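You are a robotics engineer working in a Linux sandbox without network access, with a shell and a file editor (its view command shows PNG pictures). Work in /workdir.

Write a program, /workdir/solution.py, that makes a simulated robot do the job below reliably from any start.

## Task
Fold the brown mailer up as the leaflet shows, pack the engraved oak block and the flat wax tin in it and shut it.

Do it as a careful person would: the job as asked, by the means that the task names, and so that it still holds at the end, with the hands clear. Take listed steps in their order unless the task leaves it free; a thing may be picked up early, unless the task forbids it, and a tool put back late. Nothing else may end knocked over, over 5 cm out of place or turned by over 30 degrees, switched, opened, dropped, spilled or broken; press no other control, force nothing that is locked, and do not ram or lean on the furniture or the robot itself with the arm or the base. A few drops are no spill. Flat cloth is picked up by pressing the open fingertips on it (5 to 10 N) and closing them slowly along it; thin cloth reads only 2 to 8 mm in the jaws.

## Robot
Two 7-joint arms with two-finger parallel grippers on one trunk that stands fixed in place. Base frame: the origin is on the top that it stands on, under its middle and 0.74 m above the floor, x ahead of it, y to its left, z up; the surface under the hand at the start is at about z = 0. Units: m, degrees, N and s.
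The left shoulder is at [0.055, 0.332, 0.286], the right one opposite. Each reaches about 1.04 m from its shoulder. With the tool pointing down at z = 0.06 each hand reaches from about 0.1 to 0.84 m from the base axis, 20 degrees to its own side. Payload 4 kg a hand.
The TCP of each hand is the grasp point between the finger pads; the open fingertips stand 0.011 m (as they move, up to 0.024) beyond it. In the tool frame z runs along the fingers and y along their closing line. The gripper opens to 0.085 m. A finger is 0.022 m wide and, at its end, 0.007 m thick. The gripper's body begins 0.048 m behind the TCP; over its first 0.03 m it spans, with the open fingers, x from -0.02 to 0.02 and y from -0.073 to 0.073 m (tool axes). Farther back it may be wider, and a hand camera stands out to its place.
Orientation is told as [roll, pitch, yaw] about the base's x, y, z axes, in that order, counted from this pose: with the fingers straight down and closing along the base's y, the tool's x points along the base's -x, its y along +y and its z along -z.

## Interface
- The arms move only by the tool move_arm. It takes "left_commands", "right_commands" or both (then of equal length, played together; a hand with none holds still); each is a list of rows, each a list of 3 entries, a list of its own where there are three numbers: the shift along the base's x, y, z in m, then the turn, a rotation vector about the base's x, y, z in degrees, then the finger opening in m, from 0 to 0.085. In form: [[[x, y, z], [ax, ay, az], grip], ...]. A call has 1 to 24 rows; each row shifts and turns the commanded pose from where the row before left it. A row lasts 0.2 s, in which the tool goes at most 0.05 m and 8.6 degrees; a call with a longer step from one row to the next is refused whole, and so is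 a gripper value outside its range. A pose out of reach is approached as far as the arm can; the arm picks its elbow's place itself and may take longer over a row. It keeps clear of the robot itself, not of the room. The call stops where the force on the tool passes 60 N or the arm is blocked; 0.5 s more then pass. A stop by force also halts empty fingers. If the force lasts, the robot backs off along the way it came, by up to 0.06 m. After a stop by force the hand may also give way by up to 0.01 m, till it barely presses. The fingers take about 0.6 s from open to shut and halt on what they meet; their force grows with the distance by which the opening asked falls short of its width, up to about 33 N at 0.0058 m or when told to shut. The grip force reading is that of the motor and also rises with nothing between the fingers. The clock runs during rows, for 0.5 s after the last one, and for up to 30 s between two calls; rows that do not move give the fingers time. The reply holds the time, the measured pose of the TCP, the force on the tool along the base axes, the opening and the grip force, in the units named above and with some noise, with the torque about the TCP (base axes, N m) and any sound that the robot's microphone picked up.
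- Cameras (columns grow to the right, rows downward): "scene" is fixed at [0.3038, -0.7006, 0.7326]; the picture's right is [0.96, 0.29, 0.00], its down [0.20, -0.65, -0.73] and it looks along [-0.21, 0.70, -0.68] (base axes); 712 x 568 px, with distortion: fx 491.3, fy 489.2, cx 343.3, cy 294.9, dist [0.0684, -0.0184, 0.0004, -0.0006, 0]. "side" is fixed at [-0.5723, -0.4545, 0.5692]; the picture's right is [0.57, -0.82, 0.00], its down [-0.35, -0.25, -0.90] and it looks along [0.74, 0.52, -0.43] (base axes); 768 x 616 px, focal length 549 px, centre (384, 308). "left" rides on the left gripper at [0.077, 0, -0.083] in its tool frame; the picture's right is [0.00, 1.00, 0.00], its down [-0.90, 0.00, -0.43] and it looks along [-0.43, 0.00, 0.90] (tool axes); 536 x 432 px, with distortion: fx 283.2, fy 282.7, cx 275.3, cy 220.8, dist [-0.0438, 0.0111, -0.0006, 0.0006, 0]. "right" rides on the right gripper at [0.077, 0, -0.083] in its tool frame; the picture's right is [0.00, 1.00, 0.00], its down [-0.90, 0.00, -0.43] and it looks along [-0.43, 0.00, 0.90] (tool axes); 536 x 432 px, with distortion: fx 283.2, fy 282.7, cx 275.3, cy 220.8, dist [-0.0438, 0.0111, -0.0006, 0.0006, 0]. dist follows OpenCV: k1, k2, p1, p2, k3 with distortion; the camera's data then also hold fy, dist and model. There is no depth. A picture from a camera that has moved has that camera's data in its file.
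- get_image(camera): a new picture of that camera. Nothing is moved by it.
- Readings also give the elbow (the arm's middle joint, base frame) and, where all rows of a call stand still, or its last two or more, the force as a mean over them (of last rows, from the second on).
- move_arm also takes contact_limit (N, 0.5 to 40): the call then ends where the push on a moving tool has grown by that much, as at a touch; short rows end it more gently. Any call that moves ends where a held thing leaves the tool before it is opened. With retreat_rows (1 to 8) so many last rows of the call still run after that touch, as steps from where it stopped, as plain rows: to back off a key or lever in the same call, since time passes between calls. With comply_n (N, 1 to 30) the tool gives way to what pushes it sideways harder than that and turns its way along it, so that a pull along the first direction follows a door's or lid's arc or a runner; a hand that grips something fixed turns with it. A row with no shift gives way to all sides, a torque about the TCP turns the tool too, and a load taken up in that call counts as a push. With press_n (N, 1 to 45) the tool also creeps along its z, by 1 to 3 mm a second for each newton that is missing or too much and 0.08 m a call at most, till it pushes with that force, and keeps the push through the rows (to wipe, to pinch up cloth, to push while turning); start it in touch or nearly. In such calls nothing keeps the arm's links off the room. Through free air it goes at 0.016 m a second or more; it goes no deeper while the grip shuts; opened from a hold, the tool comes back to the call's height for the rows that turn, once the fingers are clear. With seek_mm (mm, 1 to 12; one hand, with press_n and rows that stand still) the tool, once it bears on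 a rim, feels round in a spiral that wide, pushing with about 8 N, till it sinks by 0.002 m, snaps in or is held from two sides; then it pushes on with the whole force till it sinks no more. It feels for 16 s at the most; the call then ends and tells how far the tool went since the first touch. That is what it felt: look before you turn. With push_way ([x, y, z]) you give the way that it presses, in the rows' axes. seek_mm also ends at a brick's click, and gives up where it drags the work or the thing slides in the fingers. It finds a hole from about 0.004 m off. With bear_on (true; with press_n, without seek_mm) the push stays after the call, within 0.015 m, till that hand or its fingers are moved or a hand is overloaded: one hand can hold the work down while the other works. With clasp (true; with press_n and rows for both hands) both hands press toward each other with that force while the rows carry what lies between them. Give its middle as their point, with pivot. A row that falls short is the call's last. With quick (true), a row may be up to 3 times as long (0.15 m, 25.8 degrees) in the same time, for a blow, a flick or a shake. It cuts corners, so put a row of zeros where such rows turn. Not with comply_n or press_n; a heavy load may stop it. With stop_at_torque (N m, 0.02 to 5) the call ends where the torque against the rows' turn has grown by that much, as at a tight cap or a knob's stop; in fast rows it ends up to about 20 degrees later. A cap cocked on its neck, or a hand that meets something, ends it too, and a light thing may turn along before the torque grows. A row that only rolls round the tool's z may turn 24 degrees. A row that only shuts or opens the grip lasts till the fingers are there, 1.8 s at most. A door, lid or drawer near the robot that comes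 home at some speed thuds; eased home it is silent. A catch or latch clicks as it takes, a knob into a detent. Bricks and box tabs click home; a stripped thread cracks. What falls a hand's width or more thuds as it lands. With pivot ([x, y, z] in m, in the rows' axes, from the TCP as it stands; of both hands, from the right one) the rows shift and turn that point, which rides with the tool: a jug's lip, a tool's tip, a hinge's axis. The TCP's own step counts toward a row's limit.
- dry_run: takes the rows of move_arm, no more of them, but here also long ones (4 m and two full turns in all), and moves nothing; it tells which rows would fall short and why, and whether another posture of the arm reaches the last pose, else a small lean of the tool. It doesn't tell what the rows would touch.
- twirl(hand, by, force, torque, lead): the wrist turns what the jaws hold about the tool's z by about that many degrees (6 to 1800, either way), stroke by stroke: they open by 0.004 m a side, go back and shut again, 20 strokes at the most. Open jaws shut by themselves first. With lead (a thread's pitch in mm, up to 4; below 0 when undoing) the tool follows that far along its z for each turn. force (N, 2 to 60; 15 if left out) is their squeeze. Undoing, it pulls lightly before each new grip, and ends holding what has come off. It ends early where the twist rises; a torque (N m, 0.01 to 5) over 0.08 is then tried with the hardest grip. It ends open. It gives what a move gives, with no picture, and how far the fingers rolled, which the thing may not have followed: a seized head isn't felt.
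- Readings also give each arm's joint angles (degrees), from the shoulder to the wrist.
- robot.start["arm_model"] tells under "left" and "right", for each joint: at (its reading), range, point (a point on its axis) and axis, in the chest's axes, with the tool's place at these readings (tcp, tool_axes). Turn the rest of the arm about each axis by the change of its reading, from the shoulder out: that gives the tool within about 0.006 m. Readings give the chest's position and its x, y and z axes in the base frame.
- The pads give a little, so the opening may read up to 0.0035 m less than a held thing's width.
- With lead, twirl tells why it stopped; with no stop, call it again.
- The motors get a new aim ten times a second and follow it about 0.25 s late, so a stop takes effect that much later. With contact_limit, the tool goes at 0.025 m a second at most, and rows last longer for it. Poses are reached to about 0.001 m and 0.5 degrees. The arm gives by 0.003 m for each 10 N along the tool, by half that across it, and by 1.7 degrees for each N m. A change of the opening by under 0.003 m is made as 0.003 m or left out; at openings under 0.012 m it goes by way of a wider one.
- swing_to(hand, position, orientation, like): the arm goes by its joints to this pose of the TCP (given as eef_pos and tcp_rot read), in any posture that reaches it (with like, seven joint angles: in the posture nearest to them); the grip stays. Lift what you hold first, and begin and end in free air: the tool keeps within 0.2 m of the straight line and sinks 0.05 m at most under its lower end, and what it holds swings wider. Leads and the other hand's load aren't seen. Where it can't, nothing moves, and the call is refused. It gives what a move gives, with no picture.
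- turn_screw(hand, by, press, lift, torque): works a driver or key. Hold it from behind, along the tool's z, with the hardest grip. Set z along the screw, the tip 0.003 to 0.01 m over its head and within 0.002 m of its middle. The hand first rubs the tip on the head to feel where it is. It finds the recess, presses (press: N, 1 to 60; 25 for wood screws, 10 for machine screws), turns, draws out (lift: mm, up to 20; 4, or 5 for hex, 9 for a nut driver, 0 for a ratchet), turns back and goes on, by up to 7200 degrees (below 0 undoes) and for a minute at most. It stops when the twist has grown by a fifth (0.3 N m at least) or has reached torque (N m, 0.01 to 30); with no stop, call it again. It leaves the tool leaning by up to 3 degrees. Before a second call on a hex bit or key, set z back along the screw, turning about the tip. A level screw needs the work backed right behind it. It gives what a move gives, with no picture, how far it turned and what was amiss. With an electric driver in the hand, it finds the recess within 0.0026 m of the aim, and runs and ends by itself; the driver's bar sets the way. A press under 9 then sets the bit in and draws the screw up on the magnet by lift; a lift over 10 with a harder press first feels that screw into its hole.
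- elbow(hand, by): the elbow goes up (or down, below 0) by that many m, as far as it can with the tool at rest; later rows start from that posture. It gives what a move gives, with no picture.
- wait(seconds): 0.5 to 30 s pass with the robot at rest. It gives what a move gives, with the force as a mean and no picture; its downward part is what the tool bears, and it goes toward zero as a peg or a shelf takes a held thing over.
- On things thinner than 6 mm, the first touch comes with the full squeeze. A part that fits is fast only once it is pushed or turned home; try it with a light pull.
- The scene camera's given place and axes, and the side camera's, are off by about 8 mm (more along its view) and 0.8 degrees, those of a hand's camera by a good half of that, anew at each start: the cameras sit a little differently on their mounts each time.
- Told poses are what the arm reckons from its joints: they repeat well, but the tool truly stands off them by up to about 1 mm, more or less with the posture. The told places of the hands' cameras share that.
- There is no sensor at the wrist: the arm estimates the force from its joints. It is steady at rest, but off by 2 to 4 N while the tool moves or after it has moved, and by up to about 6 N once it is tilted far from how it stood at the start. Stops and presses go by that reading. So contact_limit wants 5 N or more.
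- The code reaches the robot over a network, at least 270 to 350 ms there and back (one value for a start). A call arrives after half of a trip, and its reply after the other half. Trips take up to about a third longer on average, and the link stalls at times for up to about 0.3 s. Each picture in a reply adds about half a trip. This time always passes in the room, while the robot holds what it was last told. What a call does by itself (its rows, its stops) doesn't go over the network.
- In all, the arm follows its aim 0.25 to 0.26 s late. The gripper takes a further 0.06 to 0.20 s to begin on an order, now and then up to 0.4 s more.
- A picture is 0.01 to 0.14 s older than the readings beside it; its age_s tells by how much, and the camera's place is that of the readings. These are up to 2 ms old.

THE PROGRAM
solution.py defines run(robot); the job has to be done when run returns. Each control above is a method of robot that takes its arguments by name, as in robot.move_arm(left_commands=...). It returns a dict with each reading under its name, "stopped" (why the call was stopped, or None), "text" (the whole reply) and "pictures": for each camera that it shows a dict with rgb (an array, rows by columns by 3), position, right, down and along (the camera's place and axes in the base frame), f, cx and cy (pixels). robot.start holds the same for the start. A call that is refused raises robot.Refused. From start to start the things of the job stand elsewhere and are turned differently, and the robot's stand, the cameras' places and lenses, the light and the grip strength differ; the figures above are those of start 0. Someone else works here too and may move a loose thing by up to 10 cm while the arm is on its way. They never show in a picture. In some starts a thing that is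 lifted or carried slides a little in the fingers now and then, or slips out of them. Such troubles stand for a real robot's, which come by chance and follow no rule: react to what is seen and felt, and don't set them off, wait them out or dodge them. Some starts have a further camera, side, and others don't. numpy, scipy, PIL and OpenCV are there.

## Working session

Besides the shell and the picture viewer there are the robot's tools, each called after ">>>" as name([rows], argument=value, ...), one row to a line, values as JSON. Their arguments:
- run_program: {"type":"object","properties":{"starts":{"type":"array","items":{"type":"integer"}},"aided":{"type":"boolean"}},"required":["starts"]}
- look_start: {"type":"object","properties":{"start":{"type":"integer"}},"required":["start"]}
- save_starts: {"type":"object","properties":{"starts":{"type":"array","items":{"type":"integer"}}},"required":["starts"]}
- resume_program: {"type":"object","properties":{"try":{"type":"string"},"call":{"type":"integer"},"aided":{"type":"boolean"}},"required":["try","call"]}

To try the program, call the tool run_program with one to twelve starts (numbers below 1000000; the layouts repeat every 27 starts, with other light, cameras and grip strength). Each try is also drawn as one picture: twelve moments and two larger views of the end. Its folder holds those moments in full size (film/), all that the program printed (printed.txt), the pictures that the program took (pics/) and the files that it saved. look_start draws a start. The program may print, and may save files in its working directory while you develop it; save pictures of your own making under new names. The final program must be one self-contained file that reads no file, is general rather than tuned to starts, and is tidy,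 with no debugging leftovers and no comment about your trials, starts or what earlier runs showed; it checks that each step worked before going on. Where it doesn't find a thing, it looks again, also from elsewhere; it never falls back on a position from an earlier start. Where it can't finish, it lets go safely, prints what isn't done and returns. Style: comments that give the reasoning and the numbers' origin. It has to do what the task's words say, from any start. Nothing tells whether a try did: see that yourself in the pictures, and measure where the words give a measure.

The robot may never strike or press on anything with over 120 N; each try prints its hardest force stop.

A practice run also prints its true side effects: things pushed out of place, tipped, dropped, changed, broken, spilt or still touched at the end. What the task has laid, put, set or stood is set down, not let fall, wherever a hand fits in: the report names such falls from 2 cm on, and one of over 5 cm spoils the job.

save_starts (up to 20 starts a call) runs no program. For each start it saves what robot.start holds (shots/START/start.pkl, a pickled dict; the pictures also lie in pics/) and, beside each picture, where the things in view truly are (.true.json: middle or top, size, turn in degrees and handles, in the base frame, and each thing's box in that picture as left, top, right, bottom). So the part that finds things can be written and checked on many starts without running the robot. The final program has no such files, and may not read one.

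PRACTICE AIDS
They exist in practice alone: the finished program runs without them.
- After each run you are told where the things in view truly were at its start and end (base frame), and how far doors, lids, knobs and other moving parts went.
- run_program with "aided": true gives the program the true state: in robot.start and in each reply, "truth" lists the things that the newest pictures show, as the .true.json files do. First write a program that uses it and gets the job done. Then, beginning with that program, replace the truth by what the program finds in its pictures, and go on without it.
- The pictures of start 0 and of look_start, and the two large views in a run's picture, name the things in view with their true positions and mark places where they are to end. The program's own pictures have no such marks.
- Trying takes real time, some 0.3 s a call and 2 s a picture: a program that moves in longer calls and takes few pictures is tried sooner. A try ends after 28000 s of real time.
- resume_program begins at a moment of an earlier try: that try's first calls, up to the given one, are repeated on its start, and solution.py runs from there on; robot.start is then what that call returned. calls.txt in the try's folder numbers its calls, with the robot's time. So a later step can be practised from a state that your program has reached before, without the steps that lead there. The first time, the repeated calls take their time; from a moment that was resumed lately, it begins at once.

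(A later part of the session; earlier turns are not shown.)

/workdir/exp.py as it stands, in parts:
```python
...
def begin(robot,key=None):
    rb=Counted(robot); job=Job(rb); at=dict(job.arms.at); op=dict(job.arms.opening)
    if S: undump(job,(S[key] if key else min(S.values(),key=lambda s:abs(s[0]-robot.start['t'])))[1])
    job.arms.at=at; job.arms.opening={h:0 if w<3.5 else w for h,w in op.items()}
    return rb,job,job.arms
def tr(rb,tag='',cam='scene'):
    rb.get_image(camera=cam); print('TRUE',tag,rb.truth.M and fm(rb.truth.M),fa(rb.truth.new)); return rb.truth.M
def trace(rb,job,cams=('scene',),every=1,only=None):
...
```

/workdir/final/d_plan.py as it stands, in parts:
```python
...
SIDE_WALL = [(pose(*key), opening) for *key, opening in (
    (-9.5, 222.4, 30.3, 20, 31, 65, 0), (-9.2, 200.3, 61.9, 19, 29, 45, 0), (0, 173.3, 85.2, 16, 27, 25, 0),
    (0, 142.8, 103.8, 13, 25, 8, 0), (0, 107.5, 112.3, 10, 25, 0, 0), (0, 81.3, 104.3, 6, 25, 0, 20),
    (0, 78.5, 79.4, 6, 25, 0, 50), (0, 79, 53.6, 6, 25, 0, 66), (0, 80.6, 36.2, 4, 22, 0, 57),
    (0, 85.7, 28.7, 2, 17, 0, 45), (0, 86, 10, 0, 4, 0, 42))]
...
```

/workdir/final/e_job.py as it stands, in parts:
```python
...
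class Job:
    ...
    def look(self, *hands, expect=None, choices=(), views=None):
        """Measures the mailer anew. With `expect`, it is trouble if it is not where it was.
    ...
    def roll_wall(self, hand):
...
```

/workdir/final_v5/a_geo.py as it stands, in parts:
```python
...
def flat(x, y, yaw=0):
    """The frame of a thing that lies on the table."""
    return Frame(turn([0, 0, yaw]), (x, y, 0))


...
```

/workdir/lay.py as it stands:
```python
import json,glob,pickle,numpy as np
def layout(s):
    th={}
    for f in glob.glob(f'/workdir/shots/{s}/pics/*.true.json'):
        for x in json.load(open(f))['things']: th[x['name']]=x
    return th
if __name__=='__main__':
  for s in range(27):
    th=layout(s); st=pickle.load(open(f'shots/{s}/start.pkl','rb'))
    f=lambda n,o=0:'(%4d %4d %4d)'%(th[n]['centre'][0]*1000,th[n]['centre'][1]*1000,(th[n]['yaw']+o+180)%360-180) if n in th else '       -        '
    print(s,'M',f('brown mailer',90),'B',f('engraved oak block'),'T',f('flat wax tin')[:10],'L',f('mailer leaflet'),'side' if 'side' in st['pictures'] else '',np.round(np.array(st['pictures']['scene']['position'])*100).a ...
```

```bash
cd /workdir && cat final/harness.py final/dbg.py x1.py exp.py lg.sh build.py; cat runs/079_start9/log.txt; cat runs/080_start15/log.txt
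```

```text
import pickle, base64, zlib, time, traceback
class Counted:
    def __init__(s,robot): s.r=robot; s.n=0; s.start=robot.start; s.Refused=robot.Refused; s.truth=Truth(robot); s.t=robot.start['t']
    def __getattr__(s,k):
        def f(**kw):
            s.n+=1; r=getattr(s.r,k)(**kw); s.t=r.get('t',s.t)
            if r.get('truth') and k=='get_image': s.truth.take(r['truth'])
            if r.get('stopped') or 'heard' in r.get('text','') or 'out of reach' in r.get('text',''):
                LOG(f'   call {s.n} {k}:',str(r.get('stopped'))[:110],[l for l in r['text'].split('\n') if l.startswith('heard')])
            if k in('move_arm','wait'):
                F={h:vec(*r[h+'_force']) for h in SIDE}
                if max(np.linalg.norm(x) for x in F.values())>32: LOG(f'   call {s.n} force',F)
            return r
        return f
def LOG(*a):
    with open('log.txt','a') as f: print(*a,file=f)
def fa(A,keys=None): return ' '.join(f"{''.join(w[0] for w in k.split()) if ' ' in k else k}={A[k]:.0f}" for k in (keys or A) if k in A and (keys or abs(A[k])>4))
KEEP=('box','angles','loose','items','table','holder','grip')
def dump(job):
    fr=lambda x:('F',x.R.tolist(),x.p.tolist()) if isinstance(x,Frame) else {k:fr(v) for k,v in x.items()} if isinstance(x,dict) else x
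    return fr({'job':{k:getattr(job,k) for k in KEEP+tuple(k for k in vars(job) if k not in KEEP+('arms','eyes') and not callable(getattr(job,k)))},'mount':job.eyes.mount,'table':job.eyes.table,'at':job.arms.at,'opening':job.arms.opening})
def undump(job,d):
    fr=lambda x:Frame(np.array(x[1]),x[2]) if isinstance(x,tuple) and len(x)==3 and isinstance(x[0],str) else {k:fr(v) for k,v in x.items()} if isinstance(x,dict) else x
    d=fr(d); vars(job).update(d['job']); job.eyes.mount=d['mount']; job.eyes.table=d['table']; job.arms.at=d['at']; job.arms.opening=d['opening']
def run(robot):
    rb=Counted(robot); job=Job(rb); T=rb.truth; first=0; cnt=[0]
    for (t,k),blob in sorted(RESUME.items(),key=lambda x:abs(x[0][0]-robot.start['t']))[:1]:
        if abs(t-robot.start['t'])<5: undump(job,pickle.loads(zlib.decompress(base64.b64decode(blob)))); first=k
    view=job.eyes.view
    def view2(hand):
        v=view(hand); v.n=rb.n
        with open(f'view_{rb.n:03d}.pkl','wb') as f: pickle.dump(dict(hand=hand,balls=np.vstack([TRUNK]+[job.arms.balls(h) for h in SIDE]),state=dump(job)|{'job':{k:x for k,x in dump(job)['job'].items() if k!='table'}},pic={k:x for k,x in rb.last.items() if k!='rgb'},jpg=cv2.imencode('.png',np.uint8(rb.last['rgb']))[1],truth=(T.M and numbers_of(T.M),dict(T.ang),{k:x for k,x in T.things.items() if k.startswith(('engr','flat'))})),f)
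        return v
    gi=rb.get_image
    def get_image(**kw): r=gi(**kw); rb.last=r['pictures'][kw['camera']]; return r
    rb.get_image=get_image; job.eyes.view=view2
    last={}
    def report(tag):
        s=f' {tag} c{rb.n} t{rb.t:.0f} {fm(job.box)} {fa(job.angles,job.loose) if job.loose else ""}'
        if T.M: e=T.M.inverse()@job.box; s+=f' | err{fm(e)} true {fa(T.ang,[k for k in T.ang if abs(T.ang[k]-last.get(k,0))>2.5] or [0])}'; last.update({k:x for k,x in T.ang.items() if abs(x-last.get(k,0))>2.5})
        LOG(s)
    look=job.look
    def look2(*a,**k):
        t=time.process_time()
        try: return look(*a,**k)
        finally: report(f'look {"".join(h[0] for h in a)} {time.process_time()-t:.0f}s '+' '.join('['+fa(job.angles,list(o[0]))+'|'+fa(T.ang,list(o[0]))+']' for o in k.get('choices',())))
    job.look=look2; fi=job.eyes.find_item
    def fi2(name,v,m):
        r=fi(name,v,m); x=T.things.get({'block':'engraved oak block','tin':'flat wax tin'}[name])
        LOG('  item',name,f'c{rb.n}',r and fm(r),x and f"| true {vec(*x['centre'])*1000} {x['yaw']}"); return r
    job.eyes.find_item=fi2
    for nm in('draw_blank','pinch','park','carry','lift_lid'):
        def w(*a,f=getattr(job,nm),nm=nm):
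            LOG(f' >{nm} c{rb.n}',*([a[0],a[1].p,round(a[1].yaw)] if nm=='pinch' else [fm(a[-1])] if nm=='carry' else a)); return f(*a)
        setattr(job,nm,w)
    fe=job.feel_edge
    def fe2(h,b):
        w=job.work; F0=job.arms.force(h); B=job.box; out=[]
        def w2(*a,**k): r=w(*a,**k); out.append(np.round(B.R.T@(job.arms.force(h)-F0))[::2].tolist()); return r
        job.work=w2
        try: fe(h,b)
        finally: job.work=w; LOG('  feel',out,'holder',B.R.T@job.arms.force(OTHER[h]),T.M and fm(T.M.inverse()@job.box))
    job.feel_edge=fe2
    global print
    bo=job.back_off
    def back_off():
        LOG('!! trouble at call',rb.n,traceback.format_exc(limit=0).strip() if False else ''); cnt[0]+=1
        if cnt[0]>MAXTROUBLE: raise SystemExit
        bo()
    job.back_off=back_off
    try:
      for k,(what,step) in enumerate(job.steps()):
        if k<first: continue
        LOG(f'== {k} {what} call {rb.n} t {rb.t}')
        pickle.dump((rb.t,dump(job)),open(f'state_{k}.pkl','wb'))
        if k>=first+NSTEPS or k>LAST: break
        if not job.attempt(what,step): LOG('GAVE UP'); break
        if k==0: report('found')
      else: print('DONE')
    except SystemExit: pass
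    except Exception: LOG(traceback.format_exc()); print(traceback.format_exc()[-600:])
    LOG('end call',rb.n,'t',rb.t)
np.set_printoptions(suppress=True,precision=1,linewidth=200)
SHORT={'front wall':'front','back wall':'back','lid':'lid','tuck flap':'tuck'}
for a in SIDE:
    for k,v in(('front ear','front ear'),('back ear','back ear'),('outer wall','outer'),('wall top','top'),('inner wall','inner'),('lid wing','wing')): SHORT[a+' '+k]=a+' '+v
class Truth:
    def __init__(s,robot): s.robot=robot; s.ang={}; s.things={}; s.M=None
    def take(s,lst):
        th={x['name']:x for x in lst}; s.things.update(th); s.new={}
        for k,x in th.items():
            if 'now' in x and k[13:] in SHORT: s.new[SHORT[k[13:]]]=x['now']
        s.ang.update(s.new); m=th.get('brown mailer')
        if m:
            yaw=m['yaw']+90; c=vec(*m['centre'])*1000
            A=[(0,0)];B=[c[:2]]
            for k,x in th.items():
                if 'pivot' in x and k[13:] in('left outer wall','right outer wall','back wall','front wall'):
                    A.append(PANELS[SHORT[k[13:]]][1]); B.append(vec(*x['pivot'][:2])*1000)
            A=np.array(A,float);B=np.array(B)
            s.M=flat(*(B-A@turn([0,0,yaw])[:2,:2].T).mean(0),yaw)
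        return s.M
    def __call__(s,cam='scene'): return s.take(s.robot.get_image(camera=cam)['truth'])
def fm(M): return f'({M.p[0]:.1f},{M.p[1]:.1f},{M.yaw:.1f})'
def st(arms,M,h,tag=''):
    r=arms.reply; T=arms.measured(h)
    print(tag,h[0],r['t'],M.inverse()(T.p),'F',M.R.T@vec(*r[h+'_force']),'g',round(arms.width(h),1),'q',[round(x) for x in r[h+'_joint angles']],r['stopped'] or '')
def run(robot):
    rb,job,a=begin(robot); job.box=flat(232,66,0)
    job.hold_for=lambda *x:None; job.side_look=lambda h,*c:job.look(h)
    trace(rb,job,('left','scene'),only=('right','back'))
    try: job.roll_wall('right')
    except Trouble as e: print(e)
"""exp.py file.py [run:viewcall]: builds solution.py from the parts + an experiment's run(); S = state saved at that view"""
import sys,pickle,zlib,base64,glob,ast
src='\n\n'.join(open(f'/workdir/final/{f}.py').read() for f in('a_geo','b_arms','c_eyes','d_plan','e_job','dbg'))+'\nRESUME={};LAST=NSTEPS=99;MAXTROUBLE=0\n'+open('/workdir/final/harness.py').read()
S={}
for a in sys.argv[2:]:
    r,k=a.split(':'); d=sorted(glob.glob(f'/workdir/runs/{r}*'))[0]; S[a]=pickle.load(open(f'{d}/state_{k}.pkl','rb'))
src+=f"\nS=pickle.loads(zlib.decompress(base64.b64decode({base64.b64encode(zlib.compress(pickle.dumps(S))).decode()!r})))\n"+'''
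def begin(robot,key=None):
    rb=Counted(robot); job=Job(rb); at=dict(job.arms.at); op=dict(job.arms.opening)
    if S: undump(job,(S[key] if key else min(S.values(),key=lambda s:abs(s[0]-robot.start['t'])))[1])
    job.arms.at=at; job.arms.opening={h:0 if w<3.5 else w for h,w in op.items()}
    return rb,job,job.arms
def tr(rb,tag='',cam='scene'):
    rb.get_image(camera=cam); print('TRUE',tag,rb.truth.M and fm(rb.truth.M),fa(rb.truth.new)); return rb.truth.M
def trace(rb,job,cams=('scene',),every=1,only=None):
    a=job.arms; play=a.play; n=[0]
    def play2(plan,step=35,**o):
        N=len(next(iter(plan.values()))); ok=True
        for i in range(0,N,every):
            ok=play({h:k[i:i+every] for h,k in plan.items()},step,**o); n[0]+=1; new={}
            rep=a.reply
            for c in cams: r=rb.get_image(camera=c); new.update(rb.truth.new); cv2.imwrite(f'k{n[0]:02d}_{c}.png',np.uint8(r['pictures'][c]['rgb'])[...,::-1])
            M=rb.truth.M or job.box
            LOG(n[0],f'c{rb.n}',*[f"{h[0]}{np.round(M.inverse()(a.measured(h).p)).astype(int)} F{np.round(M.R.T@vec(*rep[h+'_force'])).astype(int)} g{a.width(h):.0f}" for h in SIDE if a.at[h].p[2]<270],fm(M),fa(new,[k for k in sorted(new) if abs(new[k])>2 and (not only or any(x in k for x in only))] or ['-']))
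            if not ok: break
        return ok
    a.play=play2
'''+open(sys.argv[1]).read()
ast.parse(src); open('/workdir/solution.py','w').write(src)
#!/bin/bash
# lg.sh RUN : short digest
for d in /workdir/runs/$1_*; do echo "## $(basename $d) $(tail -1 $d/log.txt)"; grep -v "^ *$" $d/printed.txt | cut -c1-200 | head -8; awk '/^==/{h=$0} /!!|GAVE|Traceback/{print h " :: " $0} /force \{/{ if (match($0,/[45][0-9]\.[0-9 ]\]/)) print h " :: " $0}' $d/log.txt | cut -c1-190 | head -8; done
"""build.py [last=N] [n=N] [tr=N] [run:step ...] | final"""
import sys,pickle,zlib,base64,glob,ast,re
src='\n\n'.join(open(f'/workdir/final/{f}.py').read() for f in('a_geo','b_arms','c_eyes','d_plan','e_job'))
if sys.argv[1:]!=['final']:
    o=dict(last=99,n=99,tr=3); R={}
    for a in sys.argv[1:]:
        if '=' in a: k,v=a.split('='); o[k]=int(v)
        else:
            r,k=a.split(':'); d=sorted(glob.glob(f'/workdir/runs/{r}*'))[0]; t,s=pickle.load(open(f'{d}/state_{k}.pkl','rb'))
            R[t,int(k)]=base64.b64encode(zlib.compress(pickle.dumps(s))).decode(); print(d.split('/')[-1],[l.strip() for l in open(d+'/log.txt') if l.startswith(f'== {k} ')])
    src+='\n'+open('/workdir/final/dbg.py').read()+f"\nRESUME={R!r}\nLAST={o['last']}\nNSTEPS={o['n']}\nMAXTROUBLE={o['tr']}\n"+open('/workdir/final/harness.py').read()
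ast.parse(src); open('/workdir/solution.py','w').write(src)
1 c4 l[-62  43   6] F[-2 -2  3] g3 r[ -12 -137  185] F[ 1  1 -1] g0 (232.4,68.8,0.0) back=81 lbe=83 rbe=81 rfe=84
2 c8 l[-62  44   6] F[-3  0  2] g3 r[  -9 -281   12] F[ 1  2 -2] g0 (232.4,68.6,0.0) back=82 lbe=83 rbe=81 rfe=84
3 c11 l[-59  43  43] F[-2  0  1] g3 r[ -11 -282   12] F[-1  1 -2] g0 (235.0,69.0,0.0) back=88 lbe=83 rbe=81 rfe=84
4 c14 l[-59  43  43] F[-2  0  1] g3 r[ -11 -272    9] F[ 1  0 -1] g0 (235.0,69.0,0.0) back=88 lbe=83 rbe=81 rfe=84
5 c17 l[-59  43  43] F[-2  3  1] g3 r[ -10 -247    8] F[-1 -3 -4] g0 (234.6,70.6,0.0) back=86 lbe=83 rbe=81 rfe=84
6 c20 l[-62  44   5] F[-1 -1  2] g3 r[ -15 -225   30] F[-1 -2 -4] g0 (232.6,70.0,1.0) back=84 lbe=83 rbe=81 rfe=84 ri=8 ro=16 rt=9
7 c23 l[-63  43   6] F[-1 -2  2] g3 r[  -9 -203   62] F[-1 -2 -4] g0 (232.4,69.4,0.0) back=84 lbe=83 rbe=81 rfe=84 ri=10 ro=32 rt=10
8 c26 l[-62  43   6] F[-1 -2  3] g3 r[   0 -176   85] F[-1 -2 -4] g0 (232.2,69.6,0.0) back=83 lbe=83 rbe=82 rfe=86 ri=7 ro=52 rt=8
9 c29 l[-62  44   5] F[-2 -1  2] g3 r[  -1 -145  103] F[ 1 -1 -3] g0 (232.2,69.0,0.0) back=82 lbe=83 rbe=85 rfe=88 ri=5 ro=70 rt=6
10 c32 l[-62  44   5] F[-1  0  2] g3 r[  -1 -110  113] F[-1 -3 -1] g0 (232.2,69.0,0.0) back=82 lbe=83 rbe=89 rfe=89 ri=4 ro=87 rt=5
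11 c35 l[-61  44   6] F[-1  2  4] g3 r[ -1 -86 104] F[-1 -3 -3] g20 (231.8,70.6,1.0) back=82 lbe=83 rbe=90 rfe=90 ri=13 ro=90 rt=24
12 c38 l[-61  44   5] F[-1  1  1] g3 r[ -1 -81  80] F[0 1 0] g51 (232.2,69.6,1.0) back=82 lbe=83 rbe=90 rfe=90 ri=13 ro=90 rt=51
13 c41 l[-62  43   5] F[-1  0  2] g3 r[  0 -80  54] F[2 1 2] g67 (232.2,69.0,0.0) back=83 lbe=83 rbe=90 rfe=90 ri=22 ro=90 rt=66
14 c44 l[-62  43   5] F[-2 -1  1] g3 r[  0 -82  37] F[ 0 -2  0] g58 (231.8,68.8,0.0) back=83 lbe=83 rbe=90 rfe=90 ri=43 ro=90 rt=73
15 c47 l[-62  44   5] F[-2  0  3] g3 r[  0 -86  29] F[-1  2  0] g45 (231.6,68.4,0.0) back=84 lbe=83 rbe=90 rfe=90 ri=55 ro=90 rt=82
16 c50 l[-61  44   5] F[-2  0  3] g3 r[  0 -87  11] F[ 1  0 -2] g42 (231.4,68.4,0.0) back=84 lbe=83 rbe=90 rfe=90 ri=62 ro=90 rt=90
17 c53 l[-61  44   5] F[-2  0  2] g3 r[  0 -91  17] F[0 0 0] g31 (231.6,68.2,0.0) back=84 lbe=83 rbe=89 rfe=90 ri=68 ro=89 rt=91
18 c56 l[-61  44   6] F[-3 -1  3] g3 r[  0 -93  17] F[ 1  4 -2] g24 (231.6,67.6,0.0) back=85 lbe=83 rbe=90 rfe=90 ri=72 ro=89 rt=92
19 c59 l[-62  43   6] F[-1 -2  2] g3 r[  2 -95  18] F[-1  4  2] g20 (231.8,67.0,-1.0) back=85 lbe=83 rbe=89 rfe=90 ri=89 ro=89 rt=80
20 c62 l[-62  43   7] F[-2 -4  7] g3 r[  2 -96  23] F[ 0  4 -5] g18 (231.6,65.6,-1.0) back=85 lbe=83 rbe=89 rfe=90 ri=94 ro=89 rt=76
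21 c65 l[-62  43   6] F[-2 -3  6] g3 r[   2 -100   23] F[ 1  3 -3] g9 (231.8,67.2,-1.0) back=84 lbe=83 rbe=90 rfe=90 ri=109 ro=90 rt=71
   call 66 move_arm: None ['heard: click, click']
22 c68 l[-62  44   5] F[-2  0  2] g3 r[   2 -100    6] F[-2 -4 23] g9 (231.4,68.4,0.0) back=87 lbe=83 rbe=90 rfe=90 ri=98 ro=90 rt=82
23 c71 l[-62  43   6] F[-2 -2  3] g3 r[   2 -100    6] F[ 0  1 -1] g9 (231.4,67.4,-1.0) back=87 lbe=83 rbe=90 rfe=90 ri=98 ro=90 rt=82
24 c74 l[-62  44   5] F[-2  0  2] g3 r[   0 -102    7] F[-1 -2 -2] g40 (231.8,69.0,0.0) back=88 lbe=83 rbe=90 rfe=90 ri=98 ro=90 rt=82
25 c77 l[-62  44   5] F[-2  0  2] g3 r[   0 -102   91] F[-2 -2 -3] g40 (231.6,69.0,0.0) back=88 lbe=83 rbe=90 rfe=90 ri=98 ro=90 rt=82
26 c80 l[-62  44   5] F[-2  0  2] g3 r[   1 -100  131] F[-1  0 -4] g40 (231.6,69.0,0.0) back=88 lbe=83 rbe=90 rfe=90 ri=98 ro=90 rt=82
1 c4 l[-62  42   5] F[2 0 0] g3 r[ -12 -135  185] F[ 1 -2  2] g0 (231.8,66.0,0.0) back=80 lbe=85 rbe=81 rfe=83
2 c8 l[-62  42   5] F[1 0 2] g3 r[  -8 -281   11] F[1 2 0] g0 (231.8,66.0,0.0) back=81 lbe=85 rbe=81 rfe=83
3 c11 l[-59  42  43] F[-2 -1  0] g3 r[ -11 -281   12] F[1 2 0] g0 (234.8,66.8,0.0) back=81 lbe=85 rbe=81 rfe=83
4 c14 l[-59  42  43] F[-1 -1  0] g3 r[ -11 -272    9] F[1 0 0] g0 (234.8,66.8,0.0) back=81 lbe=85 rbe=81 rfe=83
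5 c17 l[-59  42  42] F[ 0  1 -3] g3 r[ -10 -247    8] F[ 2 -3  0] g0 (234.4,68.6,0.0) back=81 lbe=85 rbe=81 rfe=83
6 c20 l[-62  42   5] F[ 1  0 -2] g3 r[ -15 -224   30] F[ 1  0 -3] g0 (232.4,67.0,1.0) back=81 lbe=85 rbe=81 rfe=83 ri=9 ro=16 rt=10
7 c23 l[-62  42   6] F[2 1 1] g3 r[  -9 -201   62] F[1 0 0] g0 (232.2,66.4,0.0) back=81 lbe=85 rbe=81 rfe=84 ri=10 ro=33 rt=10
8 c26 l[-62  42   6] F[4 0 0] g3 r[  -1 -174   85] F[ 1 -1  0] g0 (232.4,66.6,0.0) back=81 lbe=85 rbe=81 rfe=87 ri=7 ro=52 rt=7
9 c29 l[-62  42   5] F[2 0 1] g3 r[  -1 -144  104] F[ 1 -2 -2] g0 (232.2,66.2,0.0) back=81 lbe=85 rbe=85 rfe=88 ri=5 ro=70 rt=6
10 c32 l[-62  42   5] F[1 1 0] g3 r[  -1 -109  112] F[0 0 1] g0 (232.2,66.4,0.0) back=81 lbe=85 rbe=89 rfe=89 ri=4 ro=88 rt=5
11 c35 l[-61  43   5] F[0 1 0] g3 r[ -2 -83 105] F[ 2 -2  2] g20 (232.2,67.4,1.0) back=81 lbe=85 rbe=90 rfe=90 ri=13 ro=90 rt=26
12 c38 l[-61  41   5] F[ 2 -3 -1] g3 r[  0 -80  80] F[-1 -1  2] g50 (231.6,67.0,0.0) back=81 lbe=85 rbe=92 rfe=90 ri=12 ro=90 rt=53
13 c41 l[-62  42   5] F[ 1 -1  3] g3 r[  0 -80  54] F[2 4 0] g67 (231.6,66.8,0.0) back=82 lbe=85 rbe=89 rfe=89 ri=12 ro=88 rt=77
14 c44 l[-62  43   5] F[-2  0  2] g3 r[  0 -81  38] F[-1  0  6] g57 (231.4,66.4,0.0) back=84 lbe=85 rbe=90 rfe=89 ri=29 ro=88 rt=87
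15 c47 l[-62  42   5] F[ 1 -2  0] g3 r[  0 -86  30] F[1 1 3] g45 (231.4,66.2,0.0) back=84 lbe=85 rbe=89 rfe=89 ri=44 ro=88 rt=91
16 c50 l[-61  42   5] F[ 1 -1  2] g3 r[  1 -86  11] F[1 2 1] g42 (231.4,66.2,0.0) back=85 lbe=85 rbe=90 rfe=90 ri=58 ro=89 rt=93
17 c53 l[-62  42   5] F[ 2 -3  2] g3 r[  0 -91  16] F[0 2 0] g31 (231.6,66.0,0.0) back=85 lbe=85 rbe=90 rfe=90 ri=64 ro=89 rt=94
18 c56 l[-62  42   6] F[ 2 -3  2] g3 r[  0 -92  16] F[-1  4 -1] g25 (231.6,65.2,0.0) back=85 lbe=85 rbe=89 rfe=90 ri=71 ro=89 rt=93
19 c59 l[-61  42   5] F[ 0 -3  1] g3 r[  1 -96  18] F[0 2 5] g17 (231.2,66.0,0.0) back=85 lbe=85 rbe=90 rfe=90 ri=97 ro=89 rt=75
20 c62 l[-62  43   7] F[ 0 -4  3] g3 r[  0 -97  23] F[ 0  4 -3] g16 (232.2,63.4,0.0) back=85 lbe=85 rbe=90 rfe=90 ri=100 ro=89 rt=73
21 c65 l[-61  42   6] F[ 1 -2  3] g3 r[   0 -100   23] F[0 3 1] g9 (231.8,65.2,0.0) back=85 lbe=85 rbe=90 rfe=90 ri=110 ro=90 rt=70
   call 66 move_arm: stopped in row 18 (right hand): the force on the tool changed by as much as was asked; the commanded pose now  ['heard: click, click']
22 c68 l[-62  42   5] F[ 2 -1 -3] g3 r[   1 -100   16] F[0 1 0] g9 (231.2,66.6,0.0) back=87 lbe=85 rbe=90 rfe=90 ri=98 ro=90 rt=82
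23 c71 l[-61  42   5] F[ 1 -1 -3] g3 r[   1 -100   16] F[-1  0 25] g9 (231.2,66.8,0.0) back=87 lbe=85 rbe=90 rfe=90 ri=98 ro=90 rt=82
24 c74 l[-62  42   5] F[ 0 -1 -2] g3 r[   1 -100   16] F[1 1 0] g40 (231.6,66.6,0.0) back=88 lbe=85 rbe=90 rfe=90 ri=98 ro=90 rt=82
25 c77 l[-62  42   5] F[1 1 0] g3 r[   0 -103   91] F[0 1 0] g40 (231.2,66.8,0.0) back=88 lbe=85 rbe=90 rfe=90 ri=98 ro=90 rt=82
26 c80 l[-62  42   5] F[-1  1  2] g3 r[   0 -100  130] F[0 1 2] g40 (231.4,66.6,0.0) back=88 lbe=85 rbe=90 rfe=90 ri=98 ro=90 rt=82
```

```bash
cd /workdir && for s in 9 15; do echo "#### $s"; awk '/^== 7/{p=1} p' runs/077_start$s/log.txt | cut -c1-260 | head -40; done; ls runs/079_start9 | head -80; cat runs/077_start9/calls.txt | sed -n 315,350p | cut -c1-200
```

```text
#### 9
== 7 roll the right wall over call 315 t 862.5
 >carry c315 (232.0,66.0,0.0)
 look r 0s  c320 t872 (232.0,66.7,0.0) front=89 back=80 lid=-26 | err(-0.4,-2.1,0.0) true 
!! trouble at call 351 
 look  2s [front=78|front=90] [back=78|back=81] [lid=-30|lid=-40] c362 t969 (230.7,67.0,-0.3) front=78 back=78 lid=-30 | err(-1.3,-1.9,-0.3) true ri=72 rt=34
 >pinch c362 left [-61.4  45.    5. ] 90
 look lr 2s  c366 t980 (230.5,67.5,-0.4) front=77 back=80 lid=-31 | err(-1.7,-1.5,-0.4) true back=84 front=76 ro=51
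 >carry c369 (232.0,66.0,0.0)
 look r 1s  c373 t999 (232.0,66.0,0.0) front=90 back=80 lid=-31 | err(0.8,-2.2,0.0) true front=90 rfe=87
!! trouble at call 373 
 look  1s [front=78|front=90] [back=78|back=83] [lid=-30|lid=-41] c382 t1025 (230.9,65.8,-0.3) front=78 back=78 lid=-30 | err(-1.1,-2.1,-0.3) true 
 >pinch c382 left [-61.4  45.    5. ] 90
 look lr 1s  c386 t1036 (231.0,66.0,-0.3) front=77 back=80 lid=-32 | err(-1.2,-2.0,-0.3) true front=76 rfe=84
 >carry c389 (232.0,66.0,0.0)
 look r 1s  c393 t1054 (232.0,66.0,0.0) front=90 back=80 lid=-32 | err(0.4,-2.0,0.0) true front=90 rfe=87
!! trouble at call 393 
 look  1s [front=78|front=90] [back=78|back=83] [lid=-30|lid=-41] c402 t1081 (230.7,65.6,-0.5) front=78 back=78 lid=-30 | err(-1.3,-2.3,-0.5) true 
 >pinch c402 left [-61.4  45.    5. ] 90
 look lr 1s  c406 t1091 (230.1,65.9,-0.6) front=77 back=79 lid=-32 | err(-1.5,-2.1,-0.6) true front=76 rfe=84
 >carry c409 (232.0,66.0,0.0)
 look r 1s  c413 t1110 (232.0,66.0,0.0) front=90 back=79 lid=-32 | err(0.4,-1.6,0.0) true front=90 rfe=87
!! trouble at call 413 
 look  1s [front=78|front=90] [back=78|back=82] [lid=-30|lid=-41] c422 t1136 (230.7,65.0,-0.5) front=78 back=78 lid=-30 | err(-1.3,-2.9,-0.5) true 
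 >pinch c422 left [-61.4  45.    5. ] 90
 look lr 1s  c426 t1146 (230.4,65.4,-0.6) front=77 back=79 lid=-32 | err(-1.8,-2.2,-0.6) true front=76 rfe=84
 >carry c429 (232.0,66.0,0.0)
 look r 1s  c433 t1165 (232.0,66.0,0.0) front=90 back=79 lid=-32 | err(0.8,-1.0,1.0) true front=90 rfe=86
!! trouble at call 433 
end call 433 t 1165.1
#### 15
== 7 roll the right wall over call 233 t 651.0
 >carry c233 (232.0,66.0,0.0)
 look r 0s  c238 t660 (232.0,65.1,0.0) front=89 back=77 lid=-29 | err(0.2,-0.9,0.0) true 
   call 247 move_arm: stopped in row 1 (right hand): the held thing left the tool; the commanded pose is now the measured one []
   call 250 move_arm: stopped in row 13 (right hand): the force on the tool changed by as much as was asked; the commanded pose now  []
   call 251 force {'left': array([ 0.2, -1.7,  0.4]), 'right': array([-2. , -4.1, 40.6])}
   call 254 move_arm: stopped in row 11 (right hand): the force on the tool changed by as much as was asked; the commanded pose now  []
   call 255 force {'left': array([ 0.1, -1.3,  0.8]), 'right': array([-3.7, -2.6, 45.5])}
   call 258 move_arm: stopped in row 12 (right hand): the force on the tool changed by as much as was asked; the commanded pose now  []
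   call 259 force {'left': array([ 1.2, -1. , -1.1]), 'right': array([-4.5, -3.3, 47. ])}
   call 262 move_arm: stopped in row 12 (right hand): the force on the tool changed by as much as was asked; the commanded pose now  []
   call 263 force {'left': array([ 1.5, -3.2, -0.6]), 'right': array([-4.8, -2.5, 43.3])}
!! trouble at call 270 
 look  2s [front=78|front=90] [back=78|back=79] [lid=-30|lid=-41] c281 t752 (232.0,63.8,-0.7) front=78 back=78 lid=-30 | err(-0.5,-1.6,-0.7) true ri=66 rt=43
 >pinch c281 left [-61.4  45.    5. ] 90
 look lr 3s  c285 t763 (233.3,62.6,-0.9) front=76 back=81 lid=-30 | err(0.9,-2.8,-0.9) true front=76 back=83 ro=50
 >carry c288 (232.0,66.0,0.0)
 look r 1s  c292 t783 (232.0,66.0,0.0) front=90 back=81 lid=-30 | err(-0.5,-1.5,0.0) true front=90 rfe=87
!! trouble at call 292 
 look  1s [front=78|front=90] [back=78|back=82] [lid=-30|lid=-41] c301 t810 (232.7,65.7,-0.6) front=78 back=78 lid=-30 | err(-0.3,-2.2,-0.6) true 
 >pinch c301 left [-61.4  45.    5. ] 90
 look lr 1s  c305 t820 (233.6,65.0,-0.9) front=77 back=81 lid=-30 | err(1.0,-2.6,-0.9) true front=76 rfe=83
 >carry c308 (232.0,66.0,0.0)
 look r 1s  c312 t838 (232.0,66.0,0.0) front=90 back=81 lid=-30 | err(-0.2,-2.6,0.0) true front=90 rfe=87
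!! trouble at call 312 
 look  2s [front=78|front=90] [back=78|back=82] [lid=-30|lid=-41] c321 t865 (232.3,67.0,-0.3) front=78 back=78 lid=-30 | err(-0.7,-1.4,-0.3) true 
 >pinch c321 left [-61.4  45.    5. ] 90
 look lr 3s  c325 t876 (233.6,65.7,-0.7) front=76 back=81 lid=-30 | err(0.8,-2.5,-0.7) true front=76 rfe=83
 >carry c328 (232.0,66.0,0.0)
 look r 1s  c332 t897 (232.0,66.0,0.0) front=90 back=81 lid=-30 | err(-0.4,-2.4,0.0) true front=90 rfe=86
!! trouble at call 332 
 look  2s [front=78|front=90] [back=78|back=82] [lid=-30|lid=-41] c341 t923 (232.2,66.9,-0.5) front=78 back=78 lid=-30 | err(-0.8,-2.0,-0.5) true 
 >pinch c341 left [-61.4  45.    5. ] 90
 look lr 1s  c345 t934 (233.7,66.3,-0.9) front=76 back=81 lid=-30 | err(1.1,-2.5,-0.9) true front=76 rfe=83
 >carry c348 (232.0,66.0,0.0)
 look r 1s  c352 t952 (232.0,66.0,0.0) front=90 back=81 lid=-30 | err(-0.4,-1.6,0.0) true front=90 rfe=86
!! trouble at call 352 
 look  1s [front=78|front=90] [back=78|back=82] [lid=-30|lid=-41] c361 t978 (232.8,65.9,-0.6) front=78 back=78 lid=-30 | err(-0.2,-2.0,-0.6) true 
 >pinch c361 left [-61.4  45.    5. ] 90
 look lr 1s  c365 t988 (233.8,64.8,-0.8) front=77 back=80 lid=-30 | err(1.2,-2.8,-0.8) true front=76 rfe=83
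calls.txt
film
film.png
k01_left.png
k01_scene.png
k02_left.png
k02_scene.png
k03_left.png
k03_scene.png
k04_left.png
k04_scene.png
k05_left.png
k05_scene.png
k06_left.png
k06_scene.png
k07_left.png
k07_scene.png
k08_left.png
k08_scene.png
k09_left.png
k09_scene.png
k10_left.png
k10_scene.png
k11_left.png
k11_scene.png
k12_left.png
k12_scene.png
k13_left.png
k13_scene.png
k14_left.png
k14_scene.png
k15_left.png
k15_scene.png
k16_left.png
k16_scene.png
k17_left.png
k17_scene.png
k18_left.png
k18_scene.png
k19_left.png
k19_scene.png
k20_left.png
k20_scene.png
k21_left.png
k21_scene.png
k22_left.png
k22_scene.png
k23_left.png
k23_scene.png
k24_left.png
k24_scene.png
k25_left.png
k25_scene.png
k26_left.png
k26_scene.png
log.txt
pics
printed.txt
solution.py
315 862.9 s get_image
316 865.9 s move_arm
317 868.2 s swing_to
318 869.3 s swing_to
319 871.5 s swing_to
320 872.0 s get_image
321 874.0 s move_arm
322 880.8 s swing_to
323 882.4 s move_arm
324 884.1 s move_arm
325 886.0 s move_arm
326 887.7 s move_arm
327 893.7 s move_arm
328 895.7 s move_arm
329 896.7 s move_arm
330 898.4 s move_arm
331 902.9 s move_arm
332 904.0 s move_arm
333 905.5 s move_arm
334 907.1 s move_arm
335 911.6 s move_arm
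336 912.7 s move_arm
337 914.3 s move_arm
338 915.8 s move_arm
339 920.3 s move_arm
340 921.4 s move_arm
341 923.0 s move_arm
342 924.1 s move_arm
343 928.6 s move_arm
344 929.7 s move_arm
345 931.1 s move_arm
346 932.6 s move_arm
347 934.1 s move_arm
348 935.2 s move_arm
349 937.1 s move_arm
350 939.9 s wait
```

```bash
cd /workdir && cat vw.py mont.py; cat ed.py; sed -n 1,40p sim.py
```

```text
import pickle,json,sys,glob,re
for f in('a_geo','b_arms','c_eyes','d_plan','e_job','dbg'): exec(open(f'/workdir/final/{f}.py').read())
fr=lambda x:Frame(np.array(x[1]),x[2]) if isinstance(x,tuple) and len(x)==3 and isinstance(x[0],str) else {k:fr(v) for k,v in x.items()} if isinstance(x,dict) else x
def getv(run,n):
    d=pickle.load(open(f'/workdir/runs/{run}/view_{n:03d}.pkl','rb')); S=fr(d['state']); p=dict(d['pic']); p['rgb']=cv2.imdecode(d['jpg'],1); h=d['hand']
    v=View(h,p,S['mount'][h],d['balls'])
    if h in S['table']: v.sort_colours(S['table'][h])
    v.rgb=cv2.undistort(p['rgb'],v.lens,vec(*p['dist'])); v.S=S; v.J=S['job']; v.truth=d['truth']; return v
def draw(v,*shapes):
    im=v.rgb[...,::-1].copy(); im[~v.clear]=im[~v.clear]//2
    c,_=cv2.findContours(np.uint8(v.masks['brown']),cv2.RETR_LIST,cv2.CHAIN_APPROX_NONE); cv2.drawContours(im,c,-1,(0,255,255),1)
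    for shape,col in zip(shapes,((255,0,255),(0,255,0))):
      for slab,frame in shape:
        px=v.pixels(frame(slab.corners)); cv2.polylines(im,[np.int32(px[slab.faces[1]])],True,col,1)
    return im
def calls(run,pat):
    return [int(re.search(r' c(\d+) t',l)[1]) for l in open(f'/workdir/runs/{run}/log.txt') if re.search(pat,l) and l.startswith(' look')]
def fa(A,keys=None): return ' '.join(f"{''.join(w[0] for w in k.split()) if ' ' in k else k[0]}={A[k]:.0f}" for k in (keys or A) if k in A and (keys or abs(A[k])>4))
import sys,cv2,numpy as np
def mont(files,out,cols=3,w=600,labels=None):
    ims=[]
    for i,f in enumerate(files):
        im=cv2.imread(f) if isinstance(f,str) else f
        h=int(im.shape[0]*w/im.shape[1]); im=cv2.resize(im,(w,h),interpolation=cv2.INTER_AREA if w<im.shape[1] else cv2.INTER_CUBIC)
        lab=labels[i] if labels else (f[-34:] if isinstance(f,str) else str(i))
        cv2.putText(im,lab,(3,14),0,0.45,(0,255,255),1)
        ims.append(im)
    H=max(i.shape[0] for i in ims)
    ims=[np.pad(i,((0,H-i.shape[0]),(0,0),(0,0))) for i in ims]
    while len(ims)%cols: ims.append(ims[0]*0)
    cv2.imwrite(out,np.vstack([np.hstack(ims[i:i+cols]) for i in range(0,len(ims),cols)]))
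if __name__=='__main__':
    mont(sys.argv[4:],sys.argv[1],int(sys.argv[2]),int(sys.argv[3]))
def sub(p,pairs):
    p='/workdir/final/'+p+'.py'; s=open(p).read()
    for a,b in pairs:
        if isinstance(a,tuple):
            i=s.index(a[0]); j=s.index(a[1],i); s=s[:i]+b+s[j:]
        else:
            assert s.count(a)==1,(s.count(a),a); s=s.replace(a,b)
    open(p,'w').write(s)
"""offline: kinematic fake with perfect perception"""
import sys,time,pickle; sys.path.insert(0,'/workdir')
from lay import layout
for f in('a_geo','b_arms','c_eyes','d_plan','e_job','dbg'): exec(open(f'/workdir/final/{f}.py').read())
class Fake:
    class Refused(Exception): pass
    def __init__(s,n):
        s.start=dict(pickle.load(open(f'/workdir/shots/{n}/start.pkl','rb'))); s.start['text']=''; s.r=dict(s.start); s.job=None; s.bad={}; s.t=0; s.leaf=None; s.step=''
    def pose(s,h): return Frame(Rotation.from_euler('xyz',s.r[h+'_tcp_rot'],degrees=True).as_matrix()@DOWN,vec(*s.r[h+'_eef_pos'])*1000)
    def put(s,h,T):
        s.r[h+'_tcp_rot']=Rotation.from_matrix(T.R@DOWN).as_euler('xyz',degrees=True); s.r[h+'_eef_pos']=T.p/1000
        tip=T.backed(-TIP); s.r[h+'_elbow']=arm_balls(h,tip)[-1,:3]/1000
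        g=s.g.get(h,85); B=arm_balls(h,tip,g); o=OTHER[h]; span=np.linalg.norm(from_shoulder(h,tip))
        m={'near':span-250,'far':715-span,'trunk':gap(B,TRUNK),'other':gap(B,arm_balls(o,s.pose(o).backed(-TIP),s.g.get(o,85)))-5,'wall':505-(B[:,0]+B[:,3]).max()}
        for i,x in enumerate(vec(175,126,175,175,175,117,175)-abs(posture(h,tip))): m['j%d'%(i+1)]=x
        if s.leaf:
            q=s.leaf.inverse()(B[:,:3]); k=(abs(q[:,0])<210+B[:,3]*.7)&(q[:,2]<265+B[:,3])
            if k.any(): m['leaf']=((-96+.5*q[k,2]-q[k,1])*.894-B[k,3]).min()
        for k,x in m.items():
            key=(s.step,h[0],k)
            if x<0 and x<s.bad.get(key,(0,))[0]: s.bad[key]=(round(x),np.round(tip.p))
    g={}
    def done(s,txt=''): s.r['stopped']=txt or None; s.r['text']=''; return dict(s.r)
    def move_arm(s,contact_limit=None,**kw):
        n=len(next(iter(kw.values()))); s.t+=.2*n+.9
        for i in range(n):
            for k,rows in kw.items():
                h=k[:-9]; d,rv,g=rows[i]; assert np.linalg.norm(d)<=.05 and np.linalg.norm(rv)<=8.6,(d,rv)
                T=s.pose(h); s.g={**s.g,h:g*1000}; T=Frame(turn(rv)@T.R,T.p+vec(*d)*1000); s.put(h,T)
                s.r[h+'_grip_width']=g or (s.w/1000)
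                if contact_limit in(7,) and T.backed(-TIP).p[2]<2: return s.done(f'stopped in row {i+1}')
        return s.done()
    w=3
    def swing_to(s,hand,position,orientation,like):
        s.t+=2.6; s.put(hand,Frame(Rotation.from_euler('xyz',orientation,degrees=True).as_matrix()@DOWN,vec(*position)*1000)); return s.done()
    def wait(s,seconds): s.t+=seconds+.4; s.done(); s.r['text']='heard: click'; return dict(s.r)
def sim(n,verbose=False,jit=0):
    th=layout(n); M=Truth(None).take(list(th.values())); rb=Fake(n); job=Job(rb); rng=np.random.default_rng(jit)
    at=lambda x:flat(x['centre'][0]*1000,x['centre'][1]*1000,x['yaw'])
    if jit: M=flat(*(M.p[:2]+rng.uniform(-40,40,2)),M.yaw+rng.uniform(-10,10))
```

```bash
cd /workdir && cat > x1.py <<'E'
def run(robot):
    rb,job,a=begin(robot); job.box=flat(232,66,0)
    job.hold_for=lambda *x:None; job.side_look=lambda h,*c:job.look(h)
    w=job.work; on=[0]
    def w2(h,keys,*x,**k):
        if keys[0] is SIDE_WALL[1]:
            w(h,keys[:7],*x,**k); tr(rb,'k7','left'); tr(rb,'k7'); w(h,keys[7:],*x,**k); tr(rb,'rolled','left'); tr(rb,'rolled'); trace(rb,job,('left','scene'),only=('right','back')); return
        return w(h,keys,*x,**k)
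    job.work=w2
    try: job.roll_wall('right')
    except Trouble as e: print(e)
E
python3 exp.py x1.py 077_start9:7 077_start15:7
```

```text
(no output)
```

>>> resume_program(try="077_start9", call=319, aided=true)

```text
start 9: the program ran to its end; ended at 966 s after 79 calls; force stops 0; side effects: sample mailer front is still touched; picture: runs/081_start9/film.png
truly, at the start (base frame, m): brown mailer middle [0.169, 0.159, 0.002], turned -77.0 degrees; engraved oak block middle [0.145, 0.552, 0.01], turned 86.0 degrees; brown mailer inside top [0.173, 0.16, 0.003], turned -77.0 degrees; flat wax tin middle [0.121, -0.228, 0.01], turned 85.0 degrees; brown mailer right lid wing middle [0.38, 0.087, 0.002], turned to 0.0 degrees (shut 90.0, open 0.0); brown mailer right back ear middle [0.289, 0.056, 0.002], turned to 0.0 degrees (shut 90.0, open 0.0); brown mailer lid middle [0.353, 0.201, 0.002], turned to -0.0 degrees (shut 90.0, open 0.0); brown mailer back wall middle [0.262, 0.181, 0.002], turned to -0.0 degrees (shut 90.0, open 0.0); brown mailer right outer wall middle [0.2, 0.026, 0.002], turned to 0.0 degrees (shut 90.0, open 0.0); brown mailer right wall top middle [0.208, -0.01, 0.002], turned to 0.0 degrees (shut 90.0, open 0.0); brown mailer tuck flap middle [0.44, 0.221, 0.002], turned to -0.0 degrees (shut 90.0, open 0.0); brown mailer right inner wall middle [0.216, -0.046, 0.002], turned to 0.0 degrees (shut 90.0, open 0.0); mailer leaflet middle [0.441, -0.226, 0.133], turned -96.0 degrees; brown mailer left lid wing middle [0.327, 0.316, 0.002], turned to 0.0 degrees (shut 90.0, open 0.0); brown mailer right front ear middle [0.106, 0.014, 0.002], turned to -0.0 degrees (shut 90.0, open 0.0); brown mailer left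 back ear middle [0.232, 0.304, 0.002], turned to 0.0 degrees (shut 90.0, open 0.0)
truly, at the end (base frame, m): brown mailer middle [0.232, 0.069, 0.002], turned -90.0 degrees; engraved oak block middle [0.145, 0.552, 0.01], turned 86.0 degrees; brown mailer inside top [0.236, 0.069, 0.003], turned -90.0 degrees; flat wax tin middle [0.275, 0.484, 0.01], turned 79.0 degrees; brown mailer front wall middle [0.17, 0.069, 0.035], turned to 90.0 degrees (shut 90.0, open 0.0); brown mailer left front ear middle [0.198, 0.172, 0.034], turned to 84.2 degrees (shut 90.0, open 0.0); brown mailer right wall top middle [0.232, -0.031, 0.069], turned to 79.1 degrees (shut 90.0, open 0.0); brown mailer right lid wing middle [0.337, -0.048, 0.113], turned to -0.0 degrees (shut 90.0, open 0.0); brown mailer left back ear middle [0.267, 0.172, 0.035], turned to 83.3 degrees (shut 90.0, open 0.0); brown mailer left outer wall middle [0.232, 0.206, 0.002], turned to 0.4 degrees (shut 90.0, open 0.0); brown mailer right inner wall middle [0.232, -0.028, 0.037], turned to 100.2 degrees (shut 90.0, open 0.0); brown mailer right outer wall middle [0.232, -0.035, 0.035], turned to 89.7 degrees (shut 90.0, open 0.0); brown mailer right back ear middle [0.267, -0.031, 0.035], turned to 89.5 degrees (shut 90.0, open 0.0); brown mailer right front ear middle [0.198, -0.031, 0.034], turned to 89.6 degrees (shut 90.0, open 0.0); brown mailer back wall middle [0.295, 0.069, 0.035], turned to 88.0 degrees (shut 90.0, open 0.0); brown mailer left wall top middle [0.232, 0.243, 0.002], turned to 0.0 degrees (shut 90.0, open 0.0)
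truly, parts that move: brown mailer right lid wing turns from 90 (shut) to 0 (open) degrees: 0 at the start, 0 to 0 on the way, -0 at the end; brown mailer right back ear turns from 90 (shut) to 0 (open) degrees: 0 at the start, 0 to 89.8 on the way, 89.5 at the end; brown mailer lid turns from 90 (shut) to 0 (open) degrees: -0 at the start, -41.2 to -0 on the way, -40.4 at the end; brown mailer back wall turns from 90 (shut) to 0 (open) degrees: -0 at the start, -0 to 88 on the way, 88 at the end; brown mailer right outer wall turns from 90 (shut) to 0 (open) degrees: 0 at the start, 0 to 90.2 on the way, 89.7 at the end; brown mailer right wall top turns from 90 (shut) to 0 (open) degrees: 0 at the start, 0 to 80.2 on the way, 79.1 at the end; brown mailer tuck flap turns from 90 (shut) to 0 (open) degrees: -0 at the start, -0 to -0 on the way, -0 at the end; brown mailer right inner wall turns from 90 (shut) to 0 (open) degrees: 0 at the start, 0 to 111.9 on the way, 100.2 at the end
TRUE k7 (232.4,69.0,0.0) rt=64 ri=23 ro=90 front=90 rbe=90 rfe=90 lfe=84 lbe=83 back=83
TRUE k7 (232.4,69.0,0.0) rt=65 ri=23 ro=90 front=90 rbe=90 rfe=90 lfe=84 lbe=83 back=83
TRUE rolled (231.6,68.4,0.0) ri=80 ro=90 rfe=90 rt=72 rbe=90 front=90 lfe=84 back=83 lbe=83
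TRUE rolled (231.6,68.4,0.0) ri=80 ro=90 rfe=90 rt=72 rbe=90 front=90 lfe=84 back=83 lbe=83
```

>>> resume_program(try="077_start15", call=237, aided=true)

```text
start 15: the program ran to its end; ended at 731 s after 67 calls; force stops 0; side effects: sample mailer front is still touched; picture: runs/082_start15/film.png
truly, at the start (base frame, m): brown mailer middle [0.207, -0.083, 0.002], turned 102.0 degrees; engraved oak block middle [0.185, -0.56, 0.01], turned -154.0 degrees; brown mailer inside top [0.204, -0.084, 0.003], turned 102.0 degrees; flat wax tin middle [0.036, 0.155, 0.01], turned 46.0 degrees; brown mailer front wall middle [0.3, -0.064, 0.002], turned to 0.0 degrees (shut 90.0, open 0.0); brown mailer right front ear middle [0.273, 0.06, 0.002], turned to -0.0 degrees (shut 90.0, open 0.0); brown mailer left front ear middle [0.325, -0.189, 0.002], turned to -0.0 degrees (shut 90.0, open 0.0); brown mailer right outer wall middle [0.18, 0.051, 0.002], turned to 0.0 degrees (shut 90.0, open 0.0); brown mailer left outer wall middle [0.235, -0.218, 0.002], turned to 0.0 degrees (shut 90.0, open 0.0); brown mailer right wall top middle [0.172, 0.087, 0.002], turned to 0.0 degrees (shut 90.0, open 0.0); brown mailer left wall top middle [0.243, -0.254, 0.002], turned to 0.0 degrees (shut 90.0, open 0.0); brown mailer right inner wall middle [0.165, 0.122, 0.002], turned to 0.0 degrees (shut 90.0, open 0.0); brown mailer back wall middle [0.114, -0.103, 0.002], turned to -0.0 degrees (shut 90.0, open 0.0); brown mailer left inner wall middle [0.25, -0.289, 0.002], turned to 0.0 degrees (shut 90.0, open 0.0); brown mailer right back ear middle [0.09, 0.022, 0.002], turned to 0.0 degrees (shut 90.0, open 0.0); brown mailer left back ear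 middle [0.142, -0.227, 0.002], turned to 0.0 degrees (shut 90.0, open 0.0)
truly, at the end (base frame, m): brown mailer middle [0.232, 0.066, 0.002], turned -90.0 degrees; engraved oak block middle [0.185, -0.56, 0.01], turned -154.0 degrees; brown mailer inside top [0.236, 0.066, 0.003], turned -90.0 degrees; flat wax tin middle [0.021, -0.58, 0.01], turned 47.0 degrees; brown mailer front wall middle [0.171, 0.065, 0.035], turned to 90.1 degrees (shut 90.0, open 0.0); brown mailer left front ear middle [0.198, 0.168, 0.034], turned to 84.5 degrees (shut 90.0, open 0.0); brown mailer right wall top middle [0.232, -0.035, 0.069], turned to 80.8 degrees (shut 90.0, open 0.0); brown mailer left back ear middle [0.267, 0.168, 0.035], turned to 84.7 degrees (shut 90.0, open 0.0); brown mailer right lid wing middle [0.338, -0.051, 0.113], turned to 0.0 degrees (shut 90.0, open 0.0); brown mailer left outer wall middle [0.232, 0.203, 0.002], turned to 0.1 degrees (shut 90.0, open 0.0); brown mailer right inner wall middle [0.232, -0.031, 0.037], turned to 98.5 degrees (shut 90.0, open 0.0); brown mailer right outer wall middle [0.232, -0.038, 0.035], turned to 89.6 degrees (shut 90.0, open 0.0); brown mailer right back ear middle [0.268, -0.035, 0.035], turned to 89.5 degrees (shut 90.0, open 0.0); brown mailer right front ear middle [0.199, -0.035, 0.034], turned to 89.6 degrees (shut 90.0, open 0.0); brown mailer back wall middle [0.295, 0.066, 0.035], turned to 87.9 degrees (shut 90.0, open 0.0); brown mailer left wall top middle [0.232, 0.239, 0.002], turned to -0.0 degrees (shut 90.0, open 0.0)
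truly, parts that move: brown mailer front wall turns from 90 (shut) to 0 (open) degrees: 0 at the start, 0 to 90.1 on the way, 90.1 at the end; brown mailer right front ear turns from 90 (shut) to 0 (open) degrees: -0 at the start, -0 to 89.7 on the way, 89.6 at the end; brown mailer left front ear turns from 90 (shut) to 0 (open) degrees: -0 at the start, -0 to 84.6 on the way, 84.5 at the end; brown mailer right outer wall turns from 90 (shut) to 0 (open) degrees: 0 at the start, 0 to 90.1 on the way, 89.6 at the end; brown mailer left outer wall turns from 90 (shut) to 0 (open) degrees: 0 at the start, 0 to 0.3 on the way, 0.1 at the end; brown mailer right wall top turns from 90 (shut) to 0 (open) degrees: 0 at the start, 0 to 95.4 on the way, 80.8 at the end; brown mailer left wall top turns from 90 (shut) to 0 (open) degrees: 0 at the start, 0 to 0 on the way, -0 at the end; brown mailer right inner wall turns from 90 (shut) to 0 (open) degrees: 0 at the start, 0 to 110.1 on the way, 98.5 at the end
TRUE k7 (231.8,66.4,0.0) rt=76 ri=14 front=90 ro=88 rbe=90 rfe=89 lfe=85 lbe=85 back=82
TRUE k7 (232.2,66.8,0.0) rt=77 ri=13 front=90 ro=88 rbe=89 rfe=89 lfe=85 lbe=85 back=82
TRUE rolled (231.6,66.0,0.0) ri=58 ro=89 rt=93 rfe=90 rbe=90 front=90 lfe=85 back=85 lbe=85
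TRUE rolled (231.6,66.0,0.0) ri=58 ro=89 rfe=90 rt=94 rbe=90 front=90 lfe=85 back=85 lbe=85
```

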